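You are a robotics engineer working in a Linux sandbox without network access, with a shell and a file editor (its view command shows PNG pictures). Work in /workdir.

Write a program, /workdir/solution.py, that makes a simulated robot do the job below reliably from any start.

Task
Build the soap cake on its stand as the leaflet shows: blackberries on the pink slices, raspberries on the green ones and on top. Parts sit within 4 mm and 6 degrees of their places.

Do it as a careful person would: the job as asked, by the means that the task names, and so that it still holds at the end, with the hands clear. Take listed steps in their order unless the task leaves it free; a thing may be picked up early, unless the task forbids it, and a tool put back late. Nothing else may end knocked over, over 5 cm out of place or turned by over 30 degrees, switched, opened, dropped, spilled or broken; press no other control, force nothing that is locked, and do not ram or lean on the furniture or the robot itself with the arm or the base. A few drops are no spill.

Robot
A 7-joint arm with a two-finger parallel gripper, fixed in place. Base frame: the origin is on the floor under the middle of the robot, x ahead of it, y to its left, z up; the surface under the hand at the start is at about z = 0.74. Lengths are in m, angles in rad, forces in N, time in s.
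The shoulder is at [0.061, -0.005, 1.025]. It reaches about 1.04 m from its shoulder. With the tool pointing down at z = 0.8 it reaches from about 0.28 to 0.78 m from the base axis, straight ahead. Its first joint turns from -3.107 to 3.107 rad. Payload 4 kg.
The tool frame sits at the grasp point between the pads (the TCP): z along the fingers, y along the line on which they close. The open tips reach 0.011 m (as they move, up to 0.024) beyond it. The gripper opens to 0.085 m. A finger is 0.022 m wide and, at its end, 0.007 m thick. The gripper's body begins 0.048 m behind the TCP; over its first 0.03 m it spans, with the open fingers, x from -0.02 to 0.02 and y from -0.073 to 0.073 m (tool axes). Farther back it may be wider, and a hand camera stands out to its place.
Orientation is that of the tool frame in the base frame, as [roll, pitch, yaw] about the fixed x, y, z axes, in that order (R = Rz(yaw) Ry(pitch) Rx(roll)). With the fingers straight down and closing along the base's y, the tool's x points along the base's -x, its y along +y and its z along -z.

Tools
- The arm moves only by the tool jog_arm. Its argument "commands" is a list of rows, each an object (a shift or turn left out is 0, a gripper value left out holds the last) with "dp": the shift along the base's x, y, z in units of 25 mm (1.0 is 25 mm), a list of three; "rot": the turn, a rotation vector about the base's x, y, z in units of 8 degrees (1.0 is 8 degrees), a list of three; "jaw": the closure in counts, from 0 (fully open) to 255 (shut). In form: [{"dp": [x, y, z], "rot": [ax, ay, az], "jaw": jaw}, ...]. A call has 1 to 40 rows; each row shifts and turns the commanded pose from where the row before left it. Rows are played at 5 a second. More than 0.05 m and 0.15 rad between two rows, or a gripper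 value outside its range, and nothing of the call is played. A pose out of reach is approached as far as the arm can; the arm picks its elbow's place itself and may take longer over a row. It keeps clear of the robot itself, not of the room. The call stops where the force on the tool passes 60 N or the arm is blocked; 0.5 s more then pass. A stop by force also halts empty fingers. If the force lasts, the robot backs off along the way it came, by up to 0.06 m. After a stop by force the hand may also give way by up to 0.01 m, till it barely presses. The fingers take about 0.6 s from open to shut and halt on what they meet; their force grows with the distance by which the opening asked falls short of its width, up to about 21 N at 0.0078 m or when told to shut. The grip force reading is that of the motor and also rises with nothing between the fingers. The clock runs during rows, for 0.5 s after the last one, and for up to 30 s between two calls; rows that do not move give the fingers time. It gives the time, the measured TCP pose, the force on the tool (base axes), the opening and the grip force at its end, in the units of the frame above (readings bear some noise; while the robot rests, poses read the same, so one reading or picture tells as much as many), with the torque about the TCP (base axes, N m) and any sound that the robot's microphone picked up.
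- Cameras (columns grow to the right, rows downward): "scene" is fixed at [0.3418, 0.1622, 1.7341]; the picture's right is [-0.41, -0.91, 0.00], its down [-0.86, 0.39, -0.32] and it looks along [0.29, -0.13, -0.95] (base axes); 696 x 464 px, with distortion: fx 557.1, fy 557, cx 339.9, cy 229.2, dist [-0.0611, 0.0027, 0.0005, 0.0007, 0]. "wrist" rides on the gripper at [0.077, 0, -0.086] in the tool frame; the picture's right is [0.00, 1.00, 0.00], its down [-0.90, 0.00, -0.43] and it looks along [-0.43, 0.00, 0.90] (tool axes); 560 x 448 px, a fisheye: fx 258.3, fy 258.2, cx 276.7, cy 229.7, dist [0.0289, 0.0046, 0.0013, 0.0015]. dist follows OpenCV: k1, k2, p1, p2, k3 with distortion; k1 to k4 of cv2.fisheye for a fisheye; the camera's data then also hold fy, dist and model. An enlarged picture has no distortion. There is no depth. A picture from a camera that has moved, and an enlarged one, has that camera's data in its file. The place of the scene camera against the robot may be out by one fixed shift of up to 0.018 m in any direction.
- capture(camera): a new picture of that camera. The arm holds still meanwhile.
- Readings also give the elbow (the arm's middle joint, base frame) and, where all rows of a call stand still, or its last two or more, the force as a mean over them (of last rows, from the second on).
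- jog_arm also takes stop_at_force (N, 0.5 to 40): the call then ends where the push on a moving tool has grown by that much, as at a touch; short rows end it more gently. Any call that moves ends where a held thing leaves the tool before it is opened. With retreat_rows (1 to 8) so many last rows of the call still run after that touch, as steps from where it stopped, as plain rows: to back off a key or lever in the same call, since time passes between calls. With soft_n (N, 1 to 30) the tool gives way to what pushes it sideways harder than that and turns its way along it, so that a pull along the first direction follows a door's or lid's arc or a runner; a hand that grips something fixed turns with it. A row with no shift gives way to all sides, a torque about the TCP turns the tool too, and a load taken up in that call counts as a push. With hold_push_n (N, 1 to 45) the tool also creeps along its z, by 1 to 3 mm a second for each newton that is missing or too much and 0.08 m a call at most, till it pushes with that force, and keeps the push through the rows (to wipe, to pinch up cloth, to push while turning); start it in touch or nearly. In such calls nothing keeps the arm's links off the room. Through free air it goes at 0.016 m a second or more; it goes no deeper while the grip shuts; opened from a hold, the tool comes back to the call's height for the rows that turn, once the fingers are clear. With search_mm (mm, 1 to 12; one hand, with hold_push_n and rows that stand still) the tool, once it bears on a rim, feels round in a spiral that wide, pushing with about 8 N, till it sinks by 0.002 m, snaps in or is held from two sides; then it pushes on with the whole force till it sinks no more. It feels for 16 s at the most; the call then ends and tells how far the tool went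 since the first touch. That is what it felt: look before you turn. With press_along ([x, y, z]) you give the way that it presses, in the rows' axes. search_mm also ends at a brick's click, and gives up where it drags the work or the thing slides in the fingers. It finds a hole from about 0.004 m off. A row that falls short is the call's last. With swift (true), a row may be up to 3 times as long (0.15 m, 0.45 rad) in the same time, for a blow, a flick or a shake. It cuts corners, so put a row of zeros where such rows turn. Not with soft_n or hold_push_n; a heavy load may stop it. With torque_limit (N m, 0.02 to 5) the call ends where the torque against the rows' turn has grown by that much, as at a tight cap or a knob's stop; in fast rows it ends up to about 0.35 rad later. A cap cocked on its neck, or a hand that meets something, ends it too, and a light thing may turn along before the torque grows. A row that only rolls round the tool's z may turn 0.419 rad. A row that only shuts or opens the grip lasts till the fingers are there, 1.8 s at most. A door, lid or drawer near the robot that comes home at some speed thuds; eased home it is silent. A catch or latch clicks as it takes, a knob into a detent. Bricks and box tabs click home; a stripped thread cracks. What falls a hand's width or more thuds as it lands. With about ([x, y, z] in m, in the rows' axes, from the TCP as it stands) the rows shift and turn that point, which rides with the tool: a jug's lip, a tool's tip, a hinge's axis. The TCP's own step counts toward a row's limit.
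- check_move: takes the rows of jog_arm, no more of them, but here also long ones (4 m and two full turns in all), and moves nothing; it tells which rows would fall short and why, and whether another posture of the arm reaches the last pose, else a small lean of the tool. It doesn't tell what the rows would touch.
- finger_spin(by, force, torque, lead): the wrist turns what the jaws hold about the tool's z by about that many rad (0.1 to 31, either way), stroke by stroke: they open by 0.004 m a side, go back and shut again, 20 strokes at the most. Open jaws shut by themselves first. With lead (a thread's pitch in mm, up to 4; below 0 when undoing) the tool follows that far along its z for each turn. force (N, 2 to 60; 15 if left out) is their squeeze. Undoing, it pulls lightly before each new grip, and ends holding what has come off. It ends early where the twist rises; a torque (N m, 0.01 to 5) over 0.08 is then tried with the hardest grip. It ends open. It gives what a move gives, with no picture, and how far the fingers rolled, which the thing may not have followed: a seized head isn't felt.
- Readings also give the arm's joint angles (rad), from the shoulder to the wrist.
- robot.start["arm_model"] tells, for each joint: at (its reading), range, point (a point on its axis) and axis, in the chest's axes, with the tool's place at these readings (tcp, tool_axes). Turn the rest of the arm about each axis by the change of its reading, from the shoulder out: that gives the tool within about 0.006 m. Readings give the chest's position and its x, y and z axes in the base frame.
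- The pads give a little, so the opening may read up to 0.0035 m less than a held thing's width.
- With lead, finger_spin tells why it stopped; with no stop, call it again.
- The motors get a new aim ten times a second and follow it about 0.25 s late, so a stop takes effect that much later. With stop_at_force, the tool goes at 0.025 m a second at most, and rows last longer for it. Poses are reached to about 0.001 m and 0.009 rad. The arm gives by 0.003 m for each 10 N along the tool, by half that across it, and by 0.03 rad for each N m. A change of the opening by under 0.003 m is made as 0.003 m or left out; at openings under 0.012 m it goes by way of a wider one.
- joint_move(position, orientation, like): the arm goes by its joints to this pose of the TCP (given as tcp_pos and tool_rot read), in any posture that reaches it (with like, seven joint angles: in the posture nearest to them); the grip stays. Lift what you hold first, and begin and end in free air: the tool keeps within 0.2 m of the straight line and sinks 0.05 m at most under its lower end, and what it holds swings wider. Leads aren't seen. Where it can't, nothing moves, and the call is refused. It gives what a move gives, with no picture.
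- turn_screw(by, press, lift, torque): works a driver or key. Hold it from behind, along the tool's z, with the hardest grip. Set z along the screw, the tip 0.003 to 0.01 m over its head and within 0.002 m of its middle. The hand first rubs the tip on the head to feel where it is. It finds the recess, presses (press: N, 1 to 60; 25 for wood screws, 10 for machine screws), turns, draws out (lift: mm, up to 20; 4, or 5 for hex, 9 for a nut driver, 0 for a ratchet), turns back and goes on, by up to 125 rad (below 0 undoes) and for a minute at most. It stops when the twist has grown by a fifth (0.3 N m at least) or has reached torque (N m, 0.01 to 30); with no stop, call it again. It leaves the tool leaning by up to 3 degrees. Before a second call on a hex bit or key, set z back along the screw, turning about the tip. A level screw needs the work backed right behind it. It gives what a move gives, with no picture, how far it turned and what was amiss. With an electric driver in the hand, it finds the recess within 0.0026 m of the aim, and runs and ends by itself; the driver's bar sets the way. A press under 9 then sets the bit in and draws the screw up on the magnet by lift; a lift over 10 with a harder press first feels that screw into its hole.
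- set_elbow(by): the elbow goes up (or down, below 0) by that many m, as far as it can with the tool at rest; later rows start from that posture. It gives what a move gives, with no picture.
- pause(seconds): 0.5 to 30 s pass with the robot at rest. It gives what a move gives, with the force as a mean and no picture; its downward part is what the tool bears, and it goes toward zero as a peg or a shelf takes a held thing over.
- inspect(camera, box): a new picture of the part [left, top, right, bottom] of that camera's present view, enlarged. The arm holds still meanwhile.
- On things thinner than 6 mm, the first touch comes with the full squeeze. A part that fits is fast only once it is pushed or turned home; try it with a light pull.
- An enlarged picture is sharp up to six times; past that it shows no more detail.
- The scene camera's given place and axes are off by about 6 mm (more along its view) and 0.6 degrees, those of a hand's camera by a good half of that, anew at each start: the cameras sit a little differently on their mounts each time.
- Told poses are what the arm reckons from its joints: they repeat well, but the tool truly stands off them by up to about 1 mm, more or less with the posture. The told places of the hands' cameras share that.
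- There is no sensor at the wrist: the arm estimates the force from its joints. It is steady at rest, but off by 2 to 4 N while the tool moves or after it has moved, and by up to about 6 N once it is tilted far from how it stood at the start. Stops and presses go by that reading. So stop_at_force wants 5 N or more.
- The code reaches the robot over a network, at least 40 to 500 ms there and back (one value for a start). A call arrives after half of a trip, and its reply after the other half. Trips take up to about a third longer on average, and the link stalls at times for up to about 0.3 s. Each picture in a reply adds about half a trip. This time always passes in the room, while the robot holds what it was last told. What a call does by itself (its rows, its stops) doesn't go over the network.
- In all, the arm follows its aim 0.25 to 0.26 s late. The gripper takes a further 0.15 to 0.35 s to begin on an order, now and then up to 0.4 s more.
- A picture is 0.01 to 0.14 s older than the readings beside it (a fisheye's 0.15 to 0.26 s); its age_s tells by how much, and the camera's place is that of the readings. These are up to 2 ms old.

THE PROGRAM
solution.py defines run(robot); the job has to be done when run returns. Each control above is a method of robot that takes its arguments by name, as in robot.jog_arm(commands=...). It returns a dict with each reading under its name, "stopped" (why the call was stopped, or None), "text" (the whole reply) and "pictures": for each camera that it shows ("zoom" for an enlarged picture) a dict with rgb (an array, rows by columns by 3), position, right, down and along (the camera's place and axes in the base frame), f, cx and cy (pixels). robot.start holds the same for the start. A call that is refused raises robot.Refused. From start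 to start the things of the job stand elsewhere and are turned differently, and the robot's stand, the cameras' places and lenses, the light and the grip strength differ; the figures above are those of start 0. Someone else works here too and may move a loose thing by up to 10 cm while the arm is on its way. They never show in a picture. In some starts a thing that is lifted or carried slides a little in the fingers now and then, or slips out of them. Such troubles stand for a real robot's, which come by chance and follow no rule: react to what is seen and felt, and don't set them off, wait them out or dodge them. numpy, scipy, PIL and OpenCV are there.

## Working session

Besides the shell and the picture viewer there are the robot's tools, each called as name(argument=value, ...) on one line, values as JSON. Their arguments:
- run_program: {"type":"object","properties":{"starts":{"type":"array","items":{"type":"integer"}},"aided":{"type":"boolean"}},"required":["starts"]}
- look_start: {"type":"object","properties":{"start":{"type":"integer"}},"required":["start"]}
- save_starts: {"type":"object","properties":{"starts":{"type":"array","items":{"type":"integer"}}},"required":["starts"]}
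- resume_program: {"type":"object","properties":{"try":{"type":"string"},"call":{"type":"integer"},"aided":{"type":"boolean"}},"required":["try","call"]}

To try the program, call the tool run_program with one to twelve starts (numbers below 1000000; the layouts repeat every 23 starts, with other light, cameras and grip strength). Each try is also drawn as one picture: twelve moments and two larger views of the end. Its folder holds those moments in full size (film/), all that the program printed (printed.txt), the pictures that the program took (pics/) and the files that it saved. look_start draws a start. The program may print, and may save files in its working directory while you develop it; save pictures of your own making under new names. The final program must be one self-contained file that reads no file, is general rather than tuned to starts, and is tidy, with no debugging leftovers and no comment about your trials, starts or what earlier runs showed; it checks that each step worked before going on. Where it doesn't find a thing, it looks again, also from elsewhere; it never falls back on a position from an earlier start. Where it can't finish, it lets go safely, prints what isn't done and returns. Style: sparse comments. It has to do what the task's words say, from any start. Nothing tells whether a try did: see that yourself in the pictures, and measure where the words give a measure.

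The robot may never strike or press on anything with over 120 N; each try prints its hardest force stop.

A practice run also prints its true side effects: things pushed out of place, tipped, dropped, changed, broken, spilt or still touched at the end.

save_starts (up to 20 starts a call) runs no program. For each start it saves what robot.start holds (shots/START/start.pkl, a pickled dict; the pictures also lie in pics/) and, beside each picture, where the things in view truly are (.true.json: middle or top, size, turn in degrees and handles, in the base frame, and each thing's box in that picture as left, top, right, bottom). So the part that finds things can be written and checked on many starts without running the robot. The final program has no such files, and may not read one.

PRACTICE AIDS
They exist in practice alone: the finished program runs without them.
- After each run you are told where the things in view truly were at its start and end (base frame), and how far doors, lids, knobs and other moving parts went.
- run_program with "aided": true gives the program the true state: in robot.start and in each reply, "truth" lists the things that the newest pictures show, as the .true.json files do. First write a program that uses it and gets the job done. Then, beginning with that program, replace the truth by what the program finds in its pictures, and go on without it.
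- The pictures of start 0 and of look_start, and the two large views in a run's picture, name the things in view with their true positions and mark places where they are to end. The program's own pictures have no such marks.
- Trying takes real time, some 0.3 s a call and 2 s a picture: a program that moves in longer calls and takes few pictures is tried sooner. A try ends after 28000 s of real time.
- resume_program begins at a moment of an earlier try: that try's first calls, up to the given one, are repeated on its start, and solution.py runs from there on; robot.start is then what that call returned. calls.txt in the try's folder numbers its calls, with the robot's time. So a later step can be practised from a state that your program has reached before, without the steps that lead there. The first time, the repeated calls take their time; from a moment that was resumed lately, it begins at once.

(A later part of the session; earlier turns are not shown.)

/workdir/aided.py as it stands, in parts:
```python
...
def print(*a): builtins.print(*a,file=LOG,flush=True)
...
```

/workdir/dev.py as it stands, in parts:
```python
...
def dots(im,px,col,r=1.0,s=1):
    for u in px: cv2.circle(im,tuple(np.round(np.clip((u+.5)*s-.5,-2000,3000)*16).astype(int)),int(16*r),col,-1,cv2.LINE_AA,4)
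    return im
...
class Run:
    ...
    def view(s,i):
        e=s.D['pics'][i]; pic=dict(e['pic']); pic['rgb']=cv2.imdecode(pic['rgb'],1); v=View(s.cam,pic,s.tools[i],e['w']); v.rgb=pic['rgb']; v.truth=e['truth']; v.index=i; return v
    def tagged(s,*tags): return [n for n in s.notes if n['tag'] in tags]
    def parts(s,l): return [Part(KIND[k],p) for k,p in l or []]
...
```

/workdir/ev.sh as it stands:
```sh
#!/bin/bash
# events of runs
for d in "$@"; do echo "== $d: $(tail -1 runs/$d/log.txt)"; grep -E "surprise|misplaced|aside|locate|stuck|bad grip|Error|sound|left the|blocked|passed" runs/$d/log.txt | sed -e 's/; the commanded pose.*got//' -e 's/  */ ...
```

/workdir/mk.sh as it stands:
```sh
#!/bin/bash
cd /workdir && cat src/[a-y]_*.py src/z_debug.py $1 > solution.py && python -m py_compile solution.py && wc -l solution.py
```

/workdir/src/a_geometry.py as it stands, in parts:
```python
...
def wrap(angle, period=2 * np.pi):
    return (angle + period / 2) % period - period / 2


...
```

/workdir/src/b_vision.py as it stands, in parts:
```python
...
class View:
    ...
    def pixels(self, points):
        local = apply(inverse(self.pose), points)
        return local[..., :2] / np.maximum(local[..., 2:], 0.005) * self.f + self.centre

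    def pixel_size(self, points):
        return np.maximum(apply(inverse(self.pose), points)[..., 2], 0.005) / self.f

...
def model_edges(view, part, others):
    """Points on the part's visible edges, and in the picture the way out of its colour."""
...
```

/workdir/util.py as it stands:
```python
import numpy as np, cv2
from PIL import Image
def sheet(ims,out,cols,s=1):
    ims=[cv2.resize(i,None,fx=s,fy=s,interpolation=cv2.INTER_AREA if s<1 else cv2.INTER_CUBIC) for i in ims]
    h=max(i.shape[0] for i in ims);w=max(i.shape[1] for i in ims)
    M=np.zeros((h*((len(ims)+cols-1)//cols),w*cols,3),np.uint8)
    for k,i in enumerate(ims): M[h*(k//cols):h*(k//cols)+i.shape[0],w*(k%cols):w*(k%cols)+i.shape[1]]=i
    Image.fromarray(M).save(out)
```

run_program(starts=[2,8], aided=true)

```text
start 2: the program ran to its end; ended at 1077 s after 498 calls; force stops 0; side effects: none; picture: runs/019_start2/film.png
truly, at the start (base frame, m): cake stand middle [0.598, 0.02, 0.766], turned -90.0 degrees; pink cake slice middle [0.504, 0.323, 0.771], turned 90.0 degrees; soap blackberry middle [0.694, 0.349, 0.754], turned -90.0 degrees; green cake slice middle [0.601, 0.323, 0.771], turned 90.0 degrees; big soap raspberry middle [0.694, 0.249, 0.754], turned -90.0 degrees; pink cake slice middle [0.475, -0.286, 0.771], turned -89.0 degrees; soap blackberry middle [0.694, 0.299, 0.754], turned -90.0 degrees; green cake slice middle [0.57, -0.187, 0.771], turned 91.0 degrees; big soap raspberry middle [0.694, 0.199, 0.754], turned -90.0 degrees; pink cake slice middle [0.572, -0.284, 0.771], turned -89.0 degrees; soap blackberry middle [0.662, -0.159, 0.754], turned -89.0 degrees; green cake slice middle [0.473, -0.189, 0.771], turned 91.0 degrees;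 big soap raspberry middle [0.664, -0.259, 0.754], turned -89.0 degrees; pink cake slice middle [0.601, 0.225, 0.771], turned -90.0 degrees; soap blackberry middle [0.663, -0.209, 0.754], turned -89.0 degrees; green cake slice middle [0.504, 0.225, 0.771], turned -90.0 degrees
truly, at the end (base frame, m): cake stand middle [0.598, 0.02, 0.766], turned -90.0 degrees; pink cake slice middle [0.516, 0.289, 0.771], turned 90.0 degrees; soap blackberry middle [0.694, 0.349, 0.754], turned -90.0 degrees; green cake slice middle [0.601, 0.323, 0.771], turned 90.0 degrees; big soap raspberry middle [0.694, 0.249, 0.754], turned -90.0 degrees; pink cake slice middle [0.475, -0.286, 0.771], turned -89.0 degrees; soap blackberry middle [0.694, 0.301, 0.754], turned 128.0 degrees; green cake slice middle [0.57, -0.187, 0.771], turned 91.0 degrees; big soap raspberry middle [0.696, 0.2, 0.754], turned 2.0 degrees; pink cake slice middle [0.572, -0.284, 0.771], turned -89.0 degrees; soap blackberry middle [0.664, -0.158, 0.754], turned 140.0 degrees; green cake slice middle [0.473, -0.189, 0.771], turned 91.0 degrees; big soap raspberry middle [0.664, -0.259, 0.754], turned -89.0 degrees; pink cake slice middle [0.601, 0.225, 0.771], turned -90.0 degrees; soap blackberry middle [0.666, -0.208, 0.754], turned -173.0 degrees; green cake slice middle [0.504, 0.225, 0.771], turned -90.0 degrees

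start 8: the program ran to its end; ended at 886 s after 464 calls; force stops 0; side effects: none; picture: runs/019_start8/film.png
truly, at the start (base frame, m): cake stand middle [0.628, -0.012, 0.766], turned -96.0 degrees; pink cake slice middle [0.553, 0.269, 0.771], turned 89.0 degrees; soap blackberry middle [0.744, 0.292, 0.754], turned -91.0 degrees; green cake slice middle [0.65, 0.267, 0.771], turned 89.0 degrees; big soap raspberry middle [0.742, 0.192, 0.754], turned -91.0 degrees; pink cake slice middle [0.461, -0.322, 0.771], turned -100.0 degrees; soap blackberry middle [0.743, 0.242, 0.754], turned -91.0 degrees; green cake slice middle [0.573, -0.243, 0.771], turned 80.0 degrees; big soap raspberry middle [0.741, 0.142, 0.754], turned -91.0 degrees; pink cake slice middle [0.556, -0.339, 0.771], turned -100.0 degrees; soap blackberry middle [0.669, -0.233, 0.754], turned -100.0 degrees; green cake slice middle [0.477, -0.226, 0.771], turned 80.0 degrees; big soap raspberry middle [0.652, -0.331, 0.754], turned -100.0 degrees; pink cake slice middle [0.649, 0.17, 0.771], turned -91.0 degrees; soap blackberry middle [0.66, -0.282, 0.754], turned -100.0 degrees; green cake slice middle [0.552, 0.171, 0.771], turned -91.0 degrees
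truly, at the end (base frame, m): cake stand middle [0.628, -0.012, 0.766], turned -96.0 degrees; pink cake slice middle [0.553, 0.269, 0.771], turned 89.0 degrees; soap blackberry middle [0.744, 0.292, 0.754], turned -91.0 degrees; green cake slice middle [0.65, 0.267, 0.771], turned 89.0 degrees; big soap raspberry middle [0.742, 0.192, 0.754], turned -91.0 degrees; pink cake slice middle [0.461, -0.322, 0.771], turned -100.0 degrees; soap blackberry middle [0.744, 0.242, 0.754], turned 64.0 degrees; green cake slice middle [0.573, -0.243, 0.771], turned 80.0 degrees; big soap raspberry middle [0.742, 0.143, 0.754], turned 43.0 degrees; pink cake slice middle [0.556, -0.339, 0.771], turned -100.0 degrees; soap blackberry middle [0.671, -0.233, 0.754], turned -168.0 degrees; green cake slice middle [0.477, -0.226, 0.771], turned 80.0 degrees; big soap raspberry middle [0.652, -0.331, 0.754], turned -100.0 degrees; pink cake slice middle [0.649, 0.17, 0.771], turned -91.0 degrees; soap blackberry middle [0.663, -0.283, 0.754], turned -146.0 degrees; green cake slice middle [0.552, 0.171, 0.771], turned -91.0 degrees
```

```bash
cd /workdir && for s in 2 8; do cut -c1-110 runs/019_start$s/log.txt | grep -v -E " sight | held |search" | sed -e 's/slack=\[[^]]*\]//' -e 's/name=.*//' -e 's/  */ /g' | head -60; done
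```

```text
c23 calibrated v5 stand [598.1, 20.4, 766.1] edges=1.00 yaw=0
c33 gripped opening=0.0196 lean=0.60
c41 aside blackberry [404.6, 274.1, 754.2] tilt=65.60
c42 truth c=[406.0 274.0 749.0] tilt=104 yaw=-177.00 
c56 foot v15 blackberry [405.4, 274.1, 748.6] rough=0.36 weight=0.71 n=5 yaw=-64.00
c67 gripped opening=0.0191 lean=1.57
c74 aside blackberry [400.9, 278.1, 755.4] tilt=28.48
c75 truth c=[398.0 287.0 750.0] tilt=0 yaw=-99.00 
c90 foot v25 blackberry [397.1, 288.0, 748.6] rough=0.86 weight=0.65 n=5 yaw=108.00
c90 done blackberry [397.6, 286.6, 750.5] doubtful=False
c101 gripped opening=0.0207 lean=0
c109 aside blackberry [664.2, -157.9, 754.3] tilt=0.25
c118 gripped opening=0.0196 lean=0.60
c129 aside raspberry [391.4, 286.5, 754.2] tilt=65.55
c130 truth 
c144 foot v39 raspberry [389.3, 286.6, 748.6] rough=0.37 weight=0.70 n=5 yaw=160.00
c157 gripped opening=0.0191 lean=1.57
c167 aside raspberry [401.4, 277.5, 756.0] tilt=28.31
c168 truth 
c182 foot v49 raspberry [396.7, 285.8, 748.6] rough=0.90 weight=0.64 n=5 yaw=-160.00
c182 done raspberry [398.0, 286.3, 750.5] doubtful=False
c192 gripped opening=0.0196 lean=1.49e-08
c198 aside raspberry [760.5, 123.7, 751.6] tilt=14.39
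c208 gripped opening=0.0196 lean=0.60
c216 aside blackberry [399.5, 273.1, 753.7] tilt=65.78
c217 truth c=[397.0 267.0 749.0] tilt=104 yaw=13.00 
c233 foot v63 blackberry [396.8, 267.0, 748.6] rough=0.31 weight=0.67 n=5 yaw=-116.00
c243 gripped opening=0.0191 lean=2.09
c251 aside blackberry [398.7, 293.4, 749.8] tilt=90.19
c252 truth c=[398.0 296.0 749.0] tilt=104 yaw=-131.00 
c267 foot v73 blackberry [397.6, 296.6, 748.6] rough=0.35 weight=0.70 n=5 yaw=108.00
c276 gripped opening=0.0196 lean=1.57
c286 aside blackberry [401.1, 277.7, 754.9] tilt=28.37
c287 truth c=[400.0 285.0 750.0] tilt=0 yaw=-59.00 
c302 foot v83 blackberry [400.5, 283.8, 748.6] rough=0.85 weight=0.66 n=5 yaw=-68.00
c302 done blackberry [400.0, 285.2, 750.5] doubtful=False
c312 gripped opening=0.0191 lean=1.49e-08
c321 aside blackberry [666.1, -208.5, 754.4] tilt=0.03396
c331 gripped opening=0.0196 lean=0.60
c339 aside raspberry [390.6, 282.6, 754.0] tilt=66.12
c340 truth c=[388.0 284.0 749.0] tilt=104 yaw=113.00 
c355 foot v97 raspberry [388.2, 283.9, 748.6] rough=0.33 weight=0.71 n=5 yaw=164.00
c367 gripped opening=0.0191 lean=1.57
c378 aside raspberry [400.8, 278.4, 756.0] tilt=28.37
c379 truth c=[398.0 285.0 750.0] tilt=0 yaw=123.00 
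c394 foot v107 raspberry [396.7, 285.0, 748.6] rough=0.86 weight=0.66 n=5 yaw=-156.00
c394 done raspberry [398.0, 285.6, 750.5] doubtful=False
c404 gripped opening=0.0207 lean=0
c412 aside raspberry [695.6, 200.1, 754.5] tilt=0.25
c422 gripped opening=0.0196 lean=0.60
c431 aside blackberry [402.2, 273.8, 753.1] tilt=66.00
c432 truth c=[401.0 270.0 749.0] tilt=104 yaw=-145.00 
c446 foot v121 blackberry [401.5, 270.3, 748.6] rough=0.40 weight=0.69 n=5 yaw=-84.00
c458 gripped opening=0.0196 lean=1.57
c465 aside blackberry [401.3, 278.4, 755.7] tilt=28.60
c466 truth c=[401.0 289.0 750.0] tilt=0 yaw=128.00 
c481 foot v131 blackberry [402.6, 288.5, 748.6] rough=0.83 weight=0.64 n=5 yaw=-36.00
c481 done blackberry [401.4, 289.3, 750.5] doubtful=False
c491 gripped opening=0.0196 lean=1.49e-08
c498 aside blackberry [692.8, 298.4, 756.1] tilt=14.27
c23 calibrated v5 stand [627.9, -11.7, 766.1] edges=1.00 yaw=-6.50
c34 gripped opening=0.0207 lean=0.60
c42 aside blackberry [438.0, 225.4, 754.6] tilt=66.00
c43 truth c=[440.0 218.0 749.0] tilt=104 yaw=133.00 
c58 foot v15 blackberry [440.4, 219.0, 748.6] rough=0.29 weight=0.68 n=5 yaw=-116.00
c71 gripped opening=0.0191 lean=1.31
c80 aside blackberry [440.3, 232.2, 762.3] tilt=14.22
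c81 truth c=[438.0 236.0 750.0] tilt=0 yaw=-101.00 
c95 foot v25 blackberry [437.7, 237.7, 748.6] rough=0.93 weight=0.69 n=5 yaw=108.00
c95 done blackberry [438.1, 236.3, 750.5] doubtful=False
c105 gripped opening=0.0207 lean=0
c114 aside blackberry [672.2, -232.4, 754.0] tilt=0.12
c124 gripped opening=0.0207 lean=0.60
c133 aside raspberry [444.6, 227.1, 753.9] tilt=66.12
c134 truth c=[449.0 219.0 749.0] tilt=104 yaw=-118.00 
c148 foot v39 raspberry [449.1, 218.9, 748.6] rough=0.30 weight=0.66 n=5 yaw=-56.00
c159 gripped opening=0.0196 lean=1.57
c166 aside raspberry [440.9, 229.8, 755.1] tilt=28.48
c167 truth c=[440.0 237.0 750.0] tilt=0 yaw=123.00 
c182 foot v49 raspberry [440.1, 236.0, 748.6] rough=0.83 weight=0.66 n=5 yaw=-84.00
c182 done raspberry [439.9, 237.4, 750.5] doubtful=False
c191 gripped opening=0.0207 lean=1.49e-08
c198 aside raspberry [740.4, 142.5, 756.5] tilt=14.27
c207 gripped opening=0.0207 lean=0.60
c216 aside blackberry [438.9, 225.4, 754.1] tilt=66.12
c217 truth c=[437.0 220.0 749.0] tilt=104 yaw=-164.00 
c231 foot v63 blackberry [436.5, 221.2, 748.6] rough=0.35 weight=0.67 n=5 yaw=-116.00
c244 gripped opening=0.0196 lean=1.31
c253 aside blackberry [440.1, 232.9, 762.9] tilt=14.27
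c254 truth c=[438.0 237.0 750.0] tilt=0 yaw=124.00 
c268 foot v73 blackberry [436.5, 236.7, 748.6] rough=0.83 weight=0.68 n=5 yaw=-156.00
c268 done blackberry [437.9, 237.3, 750.5] doubtful=False
c277 gripped opening=0.0207 lean=1.49e-08
c283 aside blackberry [741.6, 241.8, 756.3] tilt=14.61
c291 gripped opening=0.0191 lean=0.60
c300 aside raspberry [444.1, 243.2, 753.9] tilt=66.06
c301 truth 
c318 foot v87 raspberry [446.7, 248.7, 748.6] rough=0.42 weight=0.69 n=5 yaw=48.00
c330 gripped opening=0.0196 lean=1.57
c339 aside raspberry [440.8, 229.9, 754.8] tilt=28.37
c340 truth 
c355 foot v97 raspberry [436.3, 238.9, 748.6] rough=0.77 weight=0.64 n=5 yaw=164.00
c355 done raspberry [437.7, 238.5, 750.5] doubtful=False
c365 gripped opening=0.0207 lean=1.49e-08
c372 aside raspberry [803.4, 72.2, 752.1] tilt=14.21
c382 gripped opening=0.0207 lean=0.60
c391 aside blackberry [445.3, 243.2, 753.8] tilt=65.78
c392 truth c=[446.0 250.0 749.0] tilt=104 yaw=-68.00 
c409 foot v111 blackberry [446.1, 250.1, 748.6] rough=0.42 weight=0.67 n=5 yaw=32.00
c420 gripped opening=0.0191 lean=1.57
c429 aside blackberry [440.2, 229.5, 755.6] tilt=28.48
c430 truth c=[436.0 237.0 750.0] tilt=0 yaw=-94.00 
c445 foot v121 blackberry [435.3, 238.1, 748.6] rough=0.82 weight=0.65 n=5 yaw=112.00
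c445 done blackberry [435.9, 236.7, 750.5] doubtful=False
c455 gripped opening=0.0196 lean=0
c464 aside blackberry [663.3, -282.9, 753.8] tilt=0.38
calls 464 pics 130 cpu 47 sim 885.5
```

```bash
cd /workdir && cat > score.py <<'EOF'
from dev import *
# end state: truth (where listed) and own measures
for run in sys.argv[1:]:
    R=Run(run); M=[n for n in R.tagged('measure') if n['values']['n']>=2]
    if not M: print(run,'no check'); continue
    v=M[-1]['view']; M=[n for n in M if n['view']==v]
    T=list({tuple(t['centre']):t for k in range(3) for t in R.D['pics'][min(v+k,len(R.D['pics'])-1)]['truth'] or []}.values())
    st=[t for t in T if t['name']=='cake stand']; out=''
    if st:
        c=np.array(st[0]['centre'])[:2]; y0=np.radians(st[0]['yaw'])+np.pi/2; worst={}
        for t in T:
            d=np.array(t['centre'])[:2]-c; a=np.arctan2(d[1],d[0]); k=np.round(wrap(a-y0)/(np.pi/4)); b=y0+k*np.pi/4; u=np.array([np.cos(b),np.sin(b)])
            if 'slice' in t['name']:
                e=np.linalg.norm(np.r_[d-0.056*u,t['centre'][2]-0.813]); ang=max(abs(wrap(t['yaw']-np.degrees(b),360)),t['tilt']); key='slice'
            elif 'berry' in t['name'] and np.linalg.norm(d)>0.02: e=np.linalg.norm(np.r_[d-0.0572*u,t['centre'][2]-0.8435]); ang=t['tilt']; key='berry'
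            else: continue
            w=worst.setdefault(key,[0,0,0]); w[0]+=1; w[1]=max(w[1],round(e*1000,1)); w[2]=max(w[2],round(ang))
        out=' '.join(f"{k} n={w[0]} {w[1]}mm {w[2]}deg" for k,w in worst.items())
    own=[(n['parts'][0][0],n['values']['used']) for n in M]
    top=[u for (k,u),n in zip(own,M) if k in('core','tier') or n['parts'][0][1][2,3]>0.87]
    print(run,out,'| own n',len(M),'max',round(max(u for k,u in own),2),'top',np.round(top,2).tolist(),'|',open(f'runs/{run}/printed.txt').read().strip().split('\n')[-1][:80])
EOF
python score.py 012_start{1..4}; ./mk.sh
```

```text
012_start1 slice n=8 1.4mm 0deg berry n=7 2.3mm 105deg | own n 19 max 0.69 top [0.15, 0.67, 0.47] | The cake is built.
012_start2 slice n=8 2.0mm 1deg berry n=7 2.8mm 0deg | own n 19 max 0.68 top [0.5, 0.6, 0.27] | The cake is built.
012_start3 slice n=8 1.0mm 1deg berry n=7 2.3mm 0deg | own n 18 max 0.57 top [0.18, 0.26] | Not done: a raspberry is missing.
012_start4 slice n=8 1.1mm 1deg berry n=7 2.2mm 0deg | own n 19 max 0.65 top [0.08, 0.65, 0.33] | The cake is built.
1808 solution.py
```

run_program(starts=[3,5,6,7,8,9], aided=true)

```text
start 3: the program ran to its end; ended at 1143 s after 539 calls; force stops 0; side effects: none; picture: runs/020_start3/film.png
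truly, at the start (base frame, m): cake stand middle [0.594, 0.13, 0.766], turned -90.0 degrees; pink cake slice middle [0.489, 0.42, 0.771], turned 85.0 degrees; soap blackberry middle [0.68, 0.429, 0.754], turned -95.0 degrees; green cake slice middle [0.585, 0.411, 0.771], turned 85.0 degrees; big soap raspberry middle [0.671, 0.329, 0.754], turned -95.0 degrees; pink cake slice middle [0.518, -0.143, 0.771], turned -92.0 degrees; soap blackberry middle [0.676, 0.379, 0.754], turned -95.0 degrees; green cake slice middle [0.618, -0.049, 0.771], turned 88.0 degrees; big soap raspberry middle [0.667, 0.28, 0.754], turned -95.0 degrees; pink cake slice middle [0.615, -0.147, 0.771], turned -92.0 degrees; soap blackberry middle [0.712, -0.027, 0.754], turned -92.0 degrees; green cake slice middle [0.522, -0.045, 0.771], turned 88.0 degrees; big soap raspberry middle [0.708, -0.127, 0.754], turned -92.0 degrees; pink cake slice middle [0.576, 0.314, 0.771], turned -95.0 degrees; soap blackberry middle [0.71, -0.077, 0.754], turned -92.0 degrees; green cake slice middle [0.48, 0.323, 0.771], turned -95.0 degrees
truly, at the end (base frame, m): cake stand middle [0.594, 0.13, 0.766], turned -90.0 degrees; pink cake slice middle [0.594, 0.186, 0.813], turned 89.0 degrees; soap blackberry middle [0.535, 0.133, 0.844], turned 157.0 degrees; green cake slice middle [0.553, 0.09, 0.813], turned -135.0 degrees; big soap raspberry middle [0.634, 0.17, 0.844], turned -69.0 degrees; pink cake slice middle [0.536, 0.131, 0.813], turned 180.0 degrees; soap blackberry middle [0.65, 0.129, 0.844], turned -154.0 degrees; green cake slice middle [0.553, 0.171, 0.813], turned 134.0 degrees; big soap raspberry middle [0.551, 0.089, 0.844], turned -123.0 degrees; pink cake slice middle [0.65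, 0.13, 0.813], turned 0.0 degrees; soap blackberry middle [0.593, 0.073, 0.844], turned -118.0 degrees; green cake slice middle [0.633, 0.17, 0.813], turned 44.0 degrees; big soap raspberry middle [0.635, 0.09, 0.844], turned -28.0 degrees; pink cake slice middle [0.593, 0.074, 0.813], turned -90.0 degrees; soap blackberry middle [0.593, 0.188, 0.844], turned 26.0 degrees; green cake slice middle [0.633, 0.09, 0.813], turned -45.0 degrees
The cake is built.

start 5: the program ran to its end; ended at 1648 s after 951 calls; force stops 0; side effects: none; picture: runs/020_start5/film.png
truly, at the start (base frame, m): cake stand middle [0.573, 0.144, 0.766], turned -88.0 degrees; pink cake slice middle [0.465, 0.417, 0.771], turned 89.0 degrees; soap blackberry middle [0.655, 0.441, 0.754], turned -91.0 degrees; green cake slice middle [0.562, 0.416, 0.771], turned 89.0 degrees; big soap raspberry middle [0.653, 0.341, 0.754], turned -91.0 degrees; pink cake slice middle [0.522, -0.179, 0.771], turned -92.0 degrees; soap blackberry middle [0.654, 0.391, 0.754], turned -91.0 degrees; green cake slice middle [0.623, -0.085, 0.771], turned 88.0 degrees; big soap raspberry middle [0.653, 0.291, 0.754], turned -91.0 degrees; pink cake slice middle [0.619, -0.183, 0.771], turned -92.0 degrees; soap blackberry middle [0.717, -0.063, 0.754], turned -92.0 degrees; green cake slice middle [0.526, -0.081, 0.771], turned 88.0 degrees; big soap raspberry middle [0.713, -0.163, 0.754], turned -92.0 degrees; pink cake slice middle [0.56, 0.319, 0.771], turned -91.0 degrees; soap blackberry middle [0.715, -0.113, 0.754], turned -92.0 degrees; green cake slice middle [0.463, 0.32, 0.771], turned -91.0 degrees
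truly, at the end (base frame, m): cake stand middle [0.573, 0.144, 0.766], turned -88.0 degrees; pink cake slice middle [0.572, 0.2, 0.813], turned 92.0 degrees; soap blackberry middle [0.515, 0.143, 0.844], turned 178.0 degrees; green cake slice middle [0.615, 0.106, 0.813], turned -43.0 degrees; big soap raspberry middle [0.531, 0.183, 0.844], turned -165.0 degrees; pink cake slice middle [0.517, 0.142, 0.813], turned -179.0 degrees; soap blackberry middle [0.63, 0.145, 0.844], turned -130.0 degrees; green cake slice middle [0.613, 0.186, 0.813], turned 47.0 degrees; big soap raspberry middle [0.615, 0.106, 0.844], turned -157.0 degrees; pink cake slice middle [0.629, 0.146, 0.813], turned 2.0 degrees; soap blackberry middle [0.572, 0.201, 0.844], turned -111.0 degrees; green cake slice middle [0.533, 0.183, 0.813], turned 137.0 degrees; big soap raspberry middle [0.613, 0.188, 0.844], turned -153.0 degrees; pink cake slice middle [0.575, 0.088, 0.813], turned -88.0 degrees; soap blackberry middle [0.575, 0.087, 0.844], turned 30.0 degrees; green cake slice middle [0.535, 0.103, 0.813], turned -133.0 degrees
Looking again: the pink slice is not held well.
Looking again: the pink slice is not where it was.
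Looking again: the pink slice is not where it was.
CRASH

start 6: the program ran to its end; ended at 992 s after 479 calls; force stops 0; side effects: none; picture: runs/020_start6/film.png
truly, at the start (base frame, m): cake stand middle [0.605, 0.03, 0.766], turned -90.0 degrees; pink cake slice middle [0.534, 0.314, 0.771], turned 90.0 degrees; soap blackberry middle [0.724, 0.34, 0.754], turned -90.0 degrees; green cake slice middle [0.631, 0.314, 0.771], turned 90.0 degrees; big soap raspberry middle [0.724, 0.24, 0.754], turned -90.0 degrees; pink cake slice middle [0.506, -0.257, 0.771], turned -93.0 degrees; soap blackberry middle [0.724, 0.29, 0.754], turned -90.0 degrees; green cake slice middle [0.608, -0.165, 0.771], turned 87.0 degrees; big soap raspberry middle [0.724, 0.19, 0.754], turned -90.0 degrees; pink cake slice middle [0.603, -0.262, 0.771], turned -93.0 degrees; soap blackberry middle [0.702, -0.143, 0.754], turned -93.0 degrees; green cake slice middle [0.511, -0.16, 0.771], turned 87.0 degrees; big soap raspberry middle [0.697, -0.243, 0.754], turned -93.0 degrees; pink cake slice middle [0.631, 0.216, 0.771], turned -90.0 degrees; soap blackberry middle [0.7, -0.193, 0.754], turned -93.0 degrees; green cake slice middle [0.534, 0.216, 0.771], turned -90.0 degrees
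truly, at the end (base frame, m): cake stand middle [0.605, 0.03, 0.766], turned -90.0 degrees; pink cake slice middle [0.605, 0.086, 0.813], turned 90.0 degrees; soap blackberry middle [0.604, -0.027, 0.844], turned -38.0 degrees; green cake slice middle [0.645, -0.01, 0.813], turned -46.0 degrees; big soap raspberry middle [0.647, 0.07, 0.844], turned -67.0 degrees; pink cake slice middle [0.549, 0.03, 0.813], turned 180.0 degrees; soap blackberry middle [0.662, 0.03, 0.844], turned -73.0 degrees; green cake slice middle [0.645, 0.07, 0.813], turned 45.0 degrees; big soap raspberry middle [0.563, -0.01, 0.844], turned -159.0 degrees; pink cake slice middle [0.605, -0.026, 0.813], turned -90.0 degrees; soap blackberry middle [0.605, 0.087, 0.844], turned -117.0 degrees; green cake slice middle [0.566, 0.07, 0.813], turned 135.0 degrees; big soap raspberry middle [0.565, 0.07, 0.844], turned -172.0 degrees; pink cake slice middle [0.661, 0.03, 0.813], turned 0.0 degrees; soap blackberry middle [0.547, 0.03, 0.844], turned -143.0 degrees; green cake slice middle [0.565, -0.01, 0.813], turned -135.0 degrees
The cake is built.

start 7: the program ran to its end; ended at 867 s after 448 calls; force stops 0; side effects: none; picture: runs/020_start7/film.png
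truly, at the start (base frame, m): cake stand middle [0.547, 0.036, 0.766], turned -95.0 degrees; pink cake slice middle [0.534, 0.314, 0.771], turned 90.0 degrees; soap blackberry middle [0.724, 0.34, 0.754], turned -90.0 degrees; green cake slice middle [0.631, 0.314, 0.771], turned 90.0 degrees; big soap raspberry middle [0.724, 0.24, 0.754], turned -90.0 degrees; pink cake slice middle [0.445, -0.328, 0.771], turned -66.0 degrees; soap blackberry middle [0.724, 0.29, 0.754], turned -90.0 degrees; green cake slice middle [0.494, -0.199, 0.771], turned 114.0 degrees; big soap raspberry middle [0.724, 0.19, 0.754], turned -90.0 degrees; pink cake slice middle [0.534, -0.288, 0.771], turned -66.0 degrees; soap blackberry middle [0.568, -0.137, 0.754], turned -66.0 degrees; green cake slice middle [0.405, -0.239, 0.771], turned 114.0 degrees; big soap raspberry middle [0.609, -0.228, 0.754], turned -66.0 degrees; pink cake slice middle [0.631, 0.216, 0.771], turned -90.0 degrees; soap blackberry middle [0.588, -0.183, 0.754], turned -66.0 degrees; green cake slice middle [0.534, 0.216, 0.771], turned -90.0 degrees
truly, at the end (base frame, m): cake stand middle [0.547, 0.036, 0.766], turned -95.0 degrees; pink cake slice middle [0.552, 0.092, 0.813], turned 84.0 degrees; soap blackberry middle [0.49, 0.042, 0.844], turned -154.0 degrees; green cake slice middle [0.511, 0.08, 0.813], turned 130.0 degrees; big soap raspberry middle [0.502, 0.0, 0.844], turned -54.0 degrees; pink cake slice middle [0.491, 0.042, 0.813], turned 174.0 degrees; soap blackberry middle [0.541, -0.021, 0.844], turned -168.0 degrees; green cake slice middle [0.59, 0.072, 0.813], turned 39.0 degrees; big soap raspberry middle [0.511, 0.081, 0.844], turned -172.0 degrees; pink cake slice middle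 [0.603, 0.031, 0.813], turned -5.0 degrees; soap blackberry middle [0.551, 0.095, 0.844], turned 37.0 degrees; green cake slice middle [0.503, 0.0, 0.813], turned -141.0 degrees; big soap raspberry middle [0.592, 0.073, 0.844], turned 29.0 degrees; pink cake slice middle [0.541, -0.02, 0.813], turned -95.0 degrees; soap blackberry middle [0.605, 0.03, 0.844], turned -15.0 degrees; green cake slice middle [0.583, -0.007, 0.813], turned -51.0 degrees
Looking again: the green slice is not where it was.
The cake is built.

start 8: the program ran to its end; ended at 824 s after 490 calls; force stops 0; side effects: none; picture: runs/020_start8/film.png
truly, at the start (base frame, m): cake stand middle [0.628, -0.012, 0.766], turned -96.0 degrees; pink cake slice middle [0.553, 0.269, 0.771], turned 89.0 degrees; soap blackberry middle [0.744, 0.292, 0.754], turned -91.0 degrees; green cake slice middle [0.65, 0.267, 0.771], turned 89.0 degrees; big soap raspberry middle [0.742, 0.192, 0.754], turned -91.0 degrees; pink cake slice middle [0.461, -0.322, 0.771], turned -100.0 degrees; soap blackberry middle [0.743, 0.242, 0.754], turned -91.0 degrees; green cake slice middle [0.573, -0.243, 0.771], turned 80.0 degrees; big soap raspberry middle [0.741, 0.142, 0.754], turned -91.0 degrees; pink cake slice middle [0.556, -0.339, 0.771], turned -100.0 degrees; soap blackberry middle [0.669, -0.233, 0.754], turned -100.0 degrees; green cake slice middle [0.477, -0.226, 0.771], turned 80.0 degrees; big soap raspberry middle [0.652, -0.331, 0.754], turned -100.0 degrees; pink cake slice middle [0.649, 0.17, 0.771], turned -91.0 degrees; soap blackberry middle [0.66, -0.282, 0.754], turned -100.0 degrees; green cake slice middle [0.552, 0.171, 0.771], turned -91.0 degrees
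truly, at the end (base frame, m): cake stand middle [0.628, -0.012, 0.766], turned -96.0 degrees; pink cake slice middle [0.634, 0.044, 0.813], turned 83.0 degrees; soap blackberry middle [0.621, -0.068, 0.844], turned -167.0 degrees; green cake slice middle [0.663, -0.056, 0.813], turned -51.0 degrees; big soap raspberry middle [0.671, 0.023, 0.844], turned -54.0 degrees; pink cake slice middle [0.572, -0.006, 0.813], turned 173.0 degrees; soap blackberry middle [0.685, -0.018, 0.844], turned -139.0 degrees; green cake slice middle [0.592, 0.032, 0.813], turned 128.0 degrees; big soap raspberry middle [0.663, -0.056, 0.844], turned -161.0 degrees; pink cake slice middle [0.621, -0.068, 0.813], turned -96.0 degrees; soap blackberry middle [0.634, 0.044, 0.844], turned 25.0 degrees; green cake slice middle [0.672, 0.024, 0.813], turned 38.0 degrees; big soap raspberry middle [0.593, 0.033, 0.844], turned 170.0 degrees; pink cake slice middle [0.683, -0.018, 0.813], turned -6.0 degrees; soap blackberry middle [0.571, -0.006, 0.844], turned -145.0 degrees; green cake slice middle [0.584, -0.047, 0.813], turned -141.0 degrees
The cake is built.

start 9: the program ran to its end; ended at 833 s after 481 calls; force stops 0; side effects: none; picture: runs/020_start9/film.png
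truly, at the start (base frame, m): cake stand middle [0.599, 0.024, 0.766], turned -87.0 degrees; pink cake slice middle [0.485, 0.308, 0.771], turned 90.0 degrees; soap blackberry middle [0.675, 0.336, 0.754], turned -90.0 degrees; green cake slice middle [0.582, 0.309, 0.771], turned 90.0 degrees; big soap raspberry middle [0.675, 0.236, 0.754], turned -90.0 degrees; pink cake slice middle [0.509, -0.289, 0.771], turned -86.0 degrees; soap blackberry middle [0.675, 0.286, 0.754], turned -90.0 degrees; green cake slice middle [0.599, -0.184, 0.771], turned 94.0 degrees; big soap raspberry middle [0.676, 0.186, 0.754], turned -90.0 degrees; pink cake slice middle [0.606, -0.281, 0.771], turned -86.0 degrees; soap blackberry middle [0.69, -0.151, 0.754], turned -86.0 degrees; green cake slice middle [0.502, -0.191, 0.771], turned 94.0 degrees; big soap raspberry middle [0.697, -0.251, 0.754], turned -86.0 degrees; pink cake slice middle [0.582, 0.211, 0.771], turned -90.0 degrees; soap blackberry middle [0.693, -0.201, 0.754], turned -86.0 degrees; green cake slice middle [0.485, 0.211, 0.771], turned -90.0 degrees
truly, at the end (base frame, m): cake stand middle [0.599, 0.024, 0.766], turned -87.0 degrees; pink cake slice middle [0.596, 0.08, 0.813], turned 93.0 degrees; soap blackberry middle [0.656, 0.026, 0.844], turned -46.0 degrees; green cake slice middle [0.558, 0.062, 0.813], turned 137.0 degrees; big soap raspberry middle [0.638, 0.066, 0.844], turned -119.0 degrees; pink cake slice middle [0.543, 0.021, 0.813], turned -178.0 degrees; soap blackberry middle [0.541, 0.022, 0.844], turned 129.0 degrees; green cake slice middle [0.637, 0.066, 0.813], turned 48.0 degrees; big soap raspberry middle [0.642, -0.015, 0.844], turned 160.0 degrees; pink cake slice middle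 [0.602, -0.032, 0.813], turned -87.0 degrees; soap blackberry middle [0.596, 0.081, 0.844], turned 41.0 degrees; green cake slice middle [0.641, -0.014, 0.813], turned -43.0 degrees; big soap raspberry middle [0.561, -0.019, 0.844], turned -129.0 degrees; pink cake slice middle [0.656, 0.026, 0.813], turned 3.0 degrees; soap blackberry middle [0.601, -0.033, 0.844], turned 153.0 degrees; green cake slice middle [0.562, -0.017, 0.813], turned -133.0 degrees
Looking again: the green slice is not where it was.
The cake is built.
```

```bash
cd /workdir; python score.py 020_start{3,5,6,7,8,9}; N=12 W=120 ./ev.sh 020_start{3,6,7,8,9}; grep -E "surprise|misplaced|aside|locate|stuck|bad grip|Error|sound|foot|slid=True" runs/020_start5/log.txt | sed -e 's/  */ /g' | cut -c1-125 | head -40
```

```text
020_start3 slice n=8 2.2mm 1deg berry n=7 3.5mm 0deg | own n 19 max 0.61 top [0.25, 0.61, 0.39] | The cake is built.
020_start5 slice n=8 2.1mm 1deg berry n=7 2.4mm 0deg | own n 18 max 0.57 top [0.14, 0.29] | CRASH
020_start6 slice n=8 0.7mm 1deg berry n=7 1.7mm 0deg | own n 19 max 0.57 top [0.19, 0.57, 0.13] | The cake is built.
020_start7 slice n=8 1.1mm 1deg berry n=7 2.3mm 0deg | own n 19 max 0.52 top [0.22, 0.23, 0.35] | The cake is built.
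020_start8 slice n=8 1.2mm 1deg berry n=7 1.8mm 0deg | own n 19 max 0.53 top [0.21, 0.36, 0.3] | The cake is built.
020_start9 slice n=8 1.4mm 1deg berry n=7 1.4mm 0deg | own n 19 max 0.6 top [0.24, 0.52, 0.11] | The cake is built.
== 020_start3: calls 539 pics 146 cpu 62 sim 1143.2
c256 aside core [539.4, -95.4, 781.2] tilt=0.20
c317 aside tier [540.6, -95.8, 761.0] tilt=0.19
== 020_start6: calls 479 pics 140 cpu 63 sim 991.4
c425 aside raspberry [540.9, -176.6, 754.4] tilt=0.34
== 020_start7: calls 448 pics 128 cpu 58 sim 866.6
c159 surprise why=the green slice is not where it was
== 020_start8: calls 490 pics 139 cpu 63 sim 823.4
c429 aside raspberry [501.0, -245.4, 754.7] tilt=0.26
== 020_start9: calls 481 pics 141 cpu 67 sim 833.4
c114 surprise why=the green slice is not where it was
c422 aside raspberry [499.8, 222.9, 753.8] tilt=0.18
c73 bad grip opening=0.0587
c75 surprise why=the pink slice is not held well
c97 locate v24 pink slice [620.3, -178.3, 771.6] match=0.94 tilt=0.44 n=3
c133 surprise why=the pink slice is not where it was
c141 surprise why=the pink slice is not where it was
c161 locate v37 pink slice [598.7, -146.9, 771.4] match=0.88 tilt=0.49 n=3
c245 aside green slice [560.2, -94.6, 770.8] tilt=0.19
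c310 misplaced v76 pink slice [627.7, 145.4, 817.1] used=1.12
c331 aside pink slice [560.3, -95.1, 770.8] tilt=0.08996
c372 misplaced v92 pink slice [628.8, 145.2, 817.1] used=1.02
c392 aside pink slice [559.8, -95.2, 770.1] tilt=0.38
c434 misplaced v108 pink slice [628.2, 145.1, 817.2] used=1.09
c455 aside pink slice [560.6, -95.0, 770.5] tilt=0.29
c496 misplaced v124 pink slice [627.7, 145.6, 817.6] used=1.18
c516 aside pink slice [560.0, -94.8, 770.4] tilt=0.09578
c556 misplaced v140 pink slice [628.0, 145.3, 816.9] used=1.00
c576 aside pink slice [560.6, -94.5, 770.5] tilt=0.16
c673 misplaced v172 tier [574.1, 145.8, 871.4] used=0.66
c761 held v201 blackberry [521.5, 138.5, 865.3] slid=True shift=[6.7 -0.0 2.0]
c763 held v202 blackberry [559.2, -88.7, 824.8] slid=True shift=[-6.7 -0.0 -2.0]
c767 aside blackberry [560.4, -94.8, 754.5] tilt=0.40
c797 foot v206 blackberry [559.9, -93.4, 752.6] rough=0.78 weight=0.71 n=5 yaw=120.00
c920 held v245 raspberry [582.7, 140.7, 916.0] slid=True shift=[8.9 0.0 1.3]
c924 held v246 raspberry [555.5, -103.1, 824.3] slid=True shift=[-8.9 0.0 -1.3]
c928 aside raspberry [560.6, -95.1, 753.4] tilt=0.34
 raise RuntimeError("too many calls")
RuntimeError: too many calls
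```

```bash
cd /workdir && awk '{c=substr($1,2)+0} c>=246 && c<=392' runs/020_start5/log.txt | sed -e 's/  */ /g' -e 's/; the commanded pose.*got//' -e 's/the force on the tool changed by as much as was asked//' | grep -v -E "measure.*used=0\.[0-3]| sight " | cut -c1-170; python - <<'EOF'
from dev import *
R=Run('020_start5'); last=None
for i in range(40,160):
    for t in R.D['pics'][i]['truth'] or []:
        if t['name'].startswith('pink') and abs(t['centre'][0]-0.628)<0.01 and abs(t['centre'][1]-0.145)<0.01:
            k=(t['centre'],t['yaw'],t['tilt'])
            if k!=last: print(i,k)
            last=k
EOF
```

```text
c254 cake v63 stand [573.6, 144.6, 766.2] edges=0.96 shift=[0.0 0.0 0.2]
c264 gripped opening=0.0525 slack=[-0.1 0.4 0.0] lean=0
c267 held v69 green slice [533.4, 182.1, 873.6] edges=0.96 share=0.97 free=-0.05412 shift=[-0.0 0.4 -0.1] pitch=0.56
c267 cake v69 stand [573.8, 144.6, 766.1] edges=0.94 shift=[0.2 0.0 -0.0]
c272 put short=[0.4 0.4 0.4] entry=48.41
c275 cake v70 stand [573.6, 144.3, 766.1] edges=0.97 shift=[-0.2 -0.4 0.0]
c285 gripped opening=0.0525 slack=[-0.8 -0.6 0.8] lean=0
c289 held v74 green slice [615.1, 105.8, 872.4] edges=0.97 share=0.94 free=0.48 shift=[-0.0 0.4 0.6] pitch=0.37
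c289 cake v74 stand [574.2, 144.2, 766.1] edges=0.85 shift=[0.6 -0.1 0.0]
c297 put short=[-0.2 -0.1 -0.6] entry=48.61
c300 cake v75 stand [573.7, 144.3, 766.0] edges=0.96 shift=[-0.6 0.1 0.0]
c310 cake v76 stand [573.4, 144.4, 766.3] edges=0.91 shift=[-0.2 0.1 0.3]
c310 measure v76 pink slice [627.7, 145.4, 817.1] n=3 edges=0.80 share=0.89 seen=1.00 miss=[-2.2 -1.3 4.0] used=1.12
c310 misplaced v76 pink slice [627.7, 145.4, 817.1] used=1.12
c310 measure v76 green slice [533.6, 182.4, 814.8] n=3 edges=0.97 share=0.97 seen=0.91 miss=[-1.2 -0.7 1.7] used=0.51
c321 gripped opening=0.0527 slack=[0.2 0.2 0.7] lean=0
c324 held v82 pink slice [630.5, 141.5, 869.1] edges=0.98 share=0.95 free=6.46 shift=[-5.3 0.7 4.1] pitch=1.74
c324 cake v82 stand [573.8, 144.4, 766.2] edges=0.84 shift=[0.3 0.0 0.0]
c327 held v83 pink slice [559.8, -95.5, 840.7] edges=0.97 share=0.95 free=0.46 shift=[-0.2 0.0 0.4] pitch=-0.21
c331 aside pink slice [560.3, -95.1, 770.8] tilt=0.08996
c341 cake v84 stand [573.6, 144.5, 766.5] edges=0.89 shift=[-0.2 0.0 0.4]
c341 measure v84 green slice [533.7, 182.4, 814.6] n=3 edges=0.95 share=0.98 seen=0.94 miss=[-1.1 -0.6 1.3] used=0.43
c351 gripped opening=0.0525 slack=[-0.1 -0.5 -0.9] lean=0
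c353 held v90 pink slice [629.9, 146.0, 873.2] edges=0.97 share=0.94 free=0.30 shift=[-0.1 0.5 0.3] pitch=0.64
c353 cake v90 stand [574.1, 144.2, 766.3] edges=0.92 shift=[0.5 -0.3 0.0]
c358 put short=[0.7 -0.2 -0.4] entry=48.47
c361 cake v91 stand [574.8, 144.0, 766.2] edges=0.90 shift=[0.7 -0.1 0.0]
c372 cake v92 stand [573.3, 144.6, 766.5] edges=0.91 shift=[-1.5 0.6 0.4]
c372 measure v92 pink slice [628.8, 145.2, 817.1] n=3 edges=0.80 share=0.91 seen=1.00 miss=[-0.7 -2.1 3.8] used=1.02
c372 misplaced v92 pink slice [628.8, 145.2, 817.1] used=1.02
c372 measure v92 pink slice [518.1, 142.9, 814.7] n=3 edges=0.98 share=0.91 seen=0.93 miss=[-1.1 -0.4 1.4] used=0.42
c372 measure v92 green slice [533.8, 182.5, 815.0] n=3 edges=0.99 share=0.98 seen=0.89 miss=[-1.6 -1.2 1.7] used=0.58
c382 gripped opening=0.0527 slack=[0.4 0.5 1.0] lean=0
c385 held v98 pink slice [629.2, 143.5, 871.8] edges=0.79 share=0.87 free=3.61 shift=[-3.9 -0.4 1.6] pitch=0.45
c385 cake v98 stand [573.7, 144.5, 766.3] edges=0.91 shift=[0.4 -0.1 0.0]
c388 held v99 pink slice [561.1, -97.5, 837.1] edges=0.85 share=0.94 free=3.94 shift=[-1.7 0.8 3.6] pitch=0.29
c392 aside pink slice [559.8, -95.2, 770.1] tilt=0.38
40 ([0.63, 0.146, 0.813], 1.0, 0)
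82 ([0.63, 0.141, 0.87], 3.0, 2)
90 ([0.629, 0.146, 0.874], 2.0, 0)
91 ([0.63, 0.146, 0.813], 3.0, 0)
98 ([0.63, 0.142, 0.87], 5.0, 1)
106 ([0.629, 0.146, 0.873], 2.0, 0)
107 ([0.63, 0.146, 0.813], 2.0, 0)
114 ([0.63, 0.141, 0.869], 3.0, 2)
122 ([0.63, 0.146, 0.873], 2.0, 0)
123 ([0.63, 0.146, 0.813], 2.0, 0)
130 ([0.629, 0.14, 0.868], 2.0, 1)
138 ([0.629, 0.146, 0.874], 2.0, 0)
139 ([0.63, 0.146, 0.813], 2.0, 0)
146 ([0.63, 0.142, 0.87], 2.0, 1)
154 ([0.63, 0.146, 0.873], 2.0, 0)
155 ([0.629, 0.146, 0.813], 2.0, 0)
```

```bash
cd /workdir && cat > t25.py <<'EOF'
from dev import *
R=Run(sys.argv[1]); v=int(sys.argv[2]); tag=sys.argv[3]; k=int(sys.argv[4]); S=430
n=[n for n in R.tagged(tag) if n['view']==v][k]; p=R.parts(n['parts'])[0]
others=[q for q in R.parts(n['cake'])+R.parts(n['loose']) if np.abs(q.middle-p.middle).max()>0.008]
ims=[]
for j in range(int(sys.argv[5]) if len(sys.argv)>5 else 3):
    V=R.view(v+j); c=V.pixels(p.middle); r=(p.kind.solid.radius+0.01)/V.pixel_size(p.middle); a=S/2/r; M=np.array([[a,0,S/2-c[0]*a],[0,a,S/2-c[1]*a]])
    im=cv2.warpAffine(V.rgb,M,(S,S),flags=cv2.INTER_CUBIC); im=(255*(im/255.)**0.7).astype('u1')
    dots(im,V.pixels(model_edges(V,p,others)[0])@M[:,:2].T+M[:,2],(255,255,0),1.3); ims.append(im)
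sheet(ims,'tmp/m.png',3)
EOF
python t25.py 020_start5 76 misplaced 0
```

```text
(no output)
```

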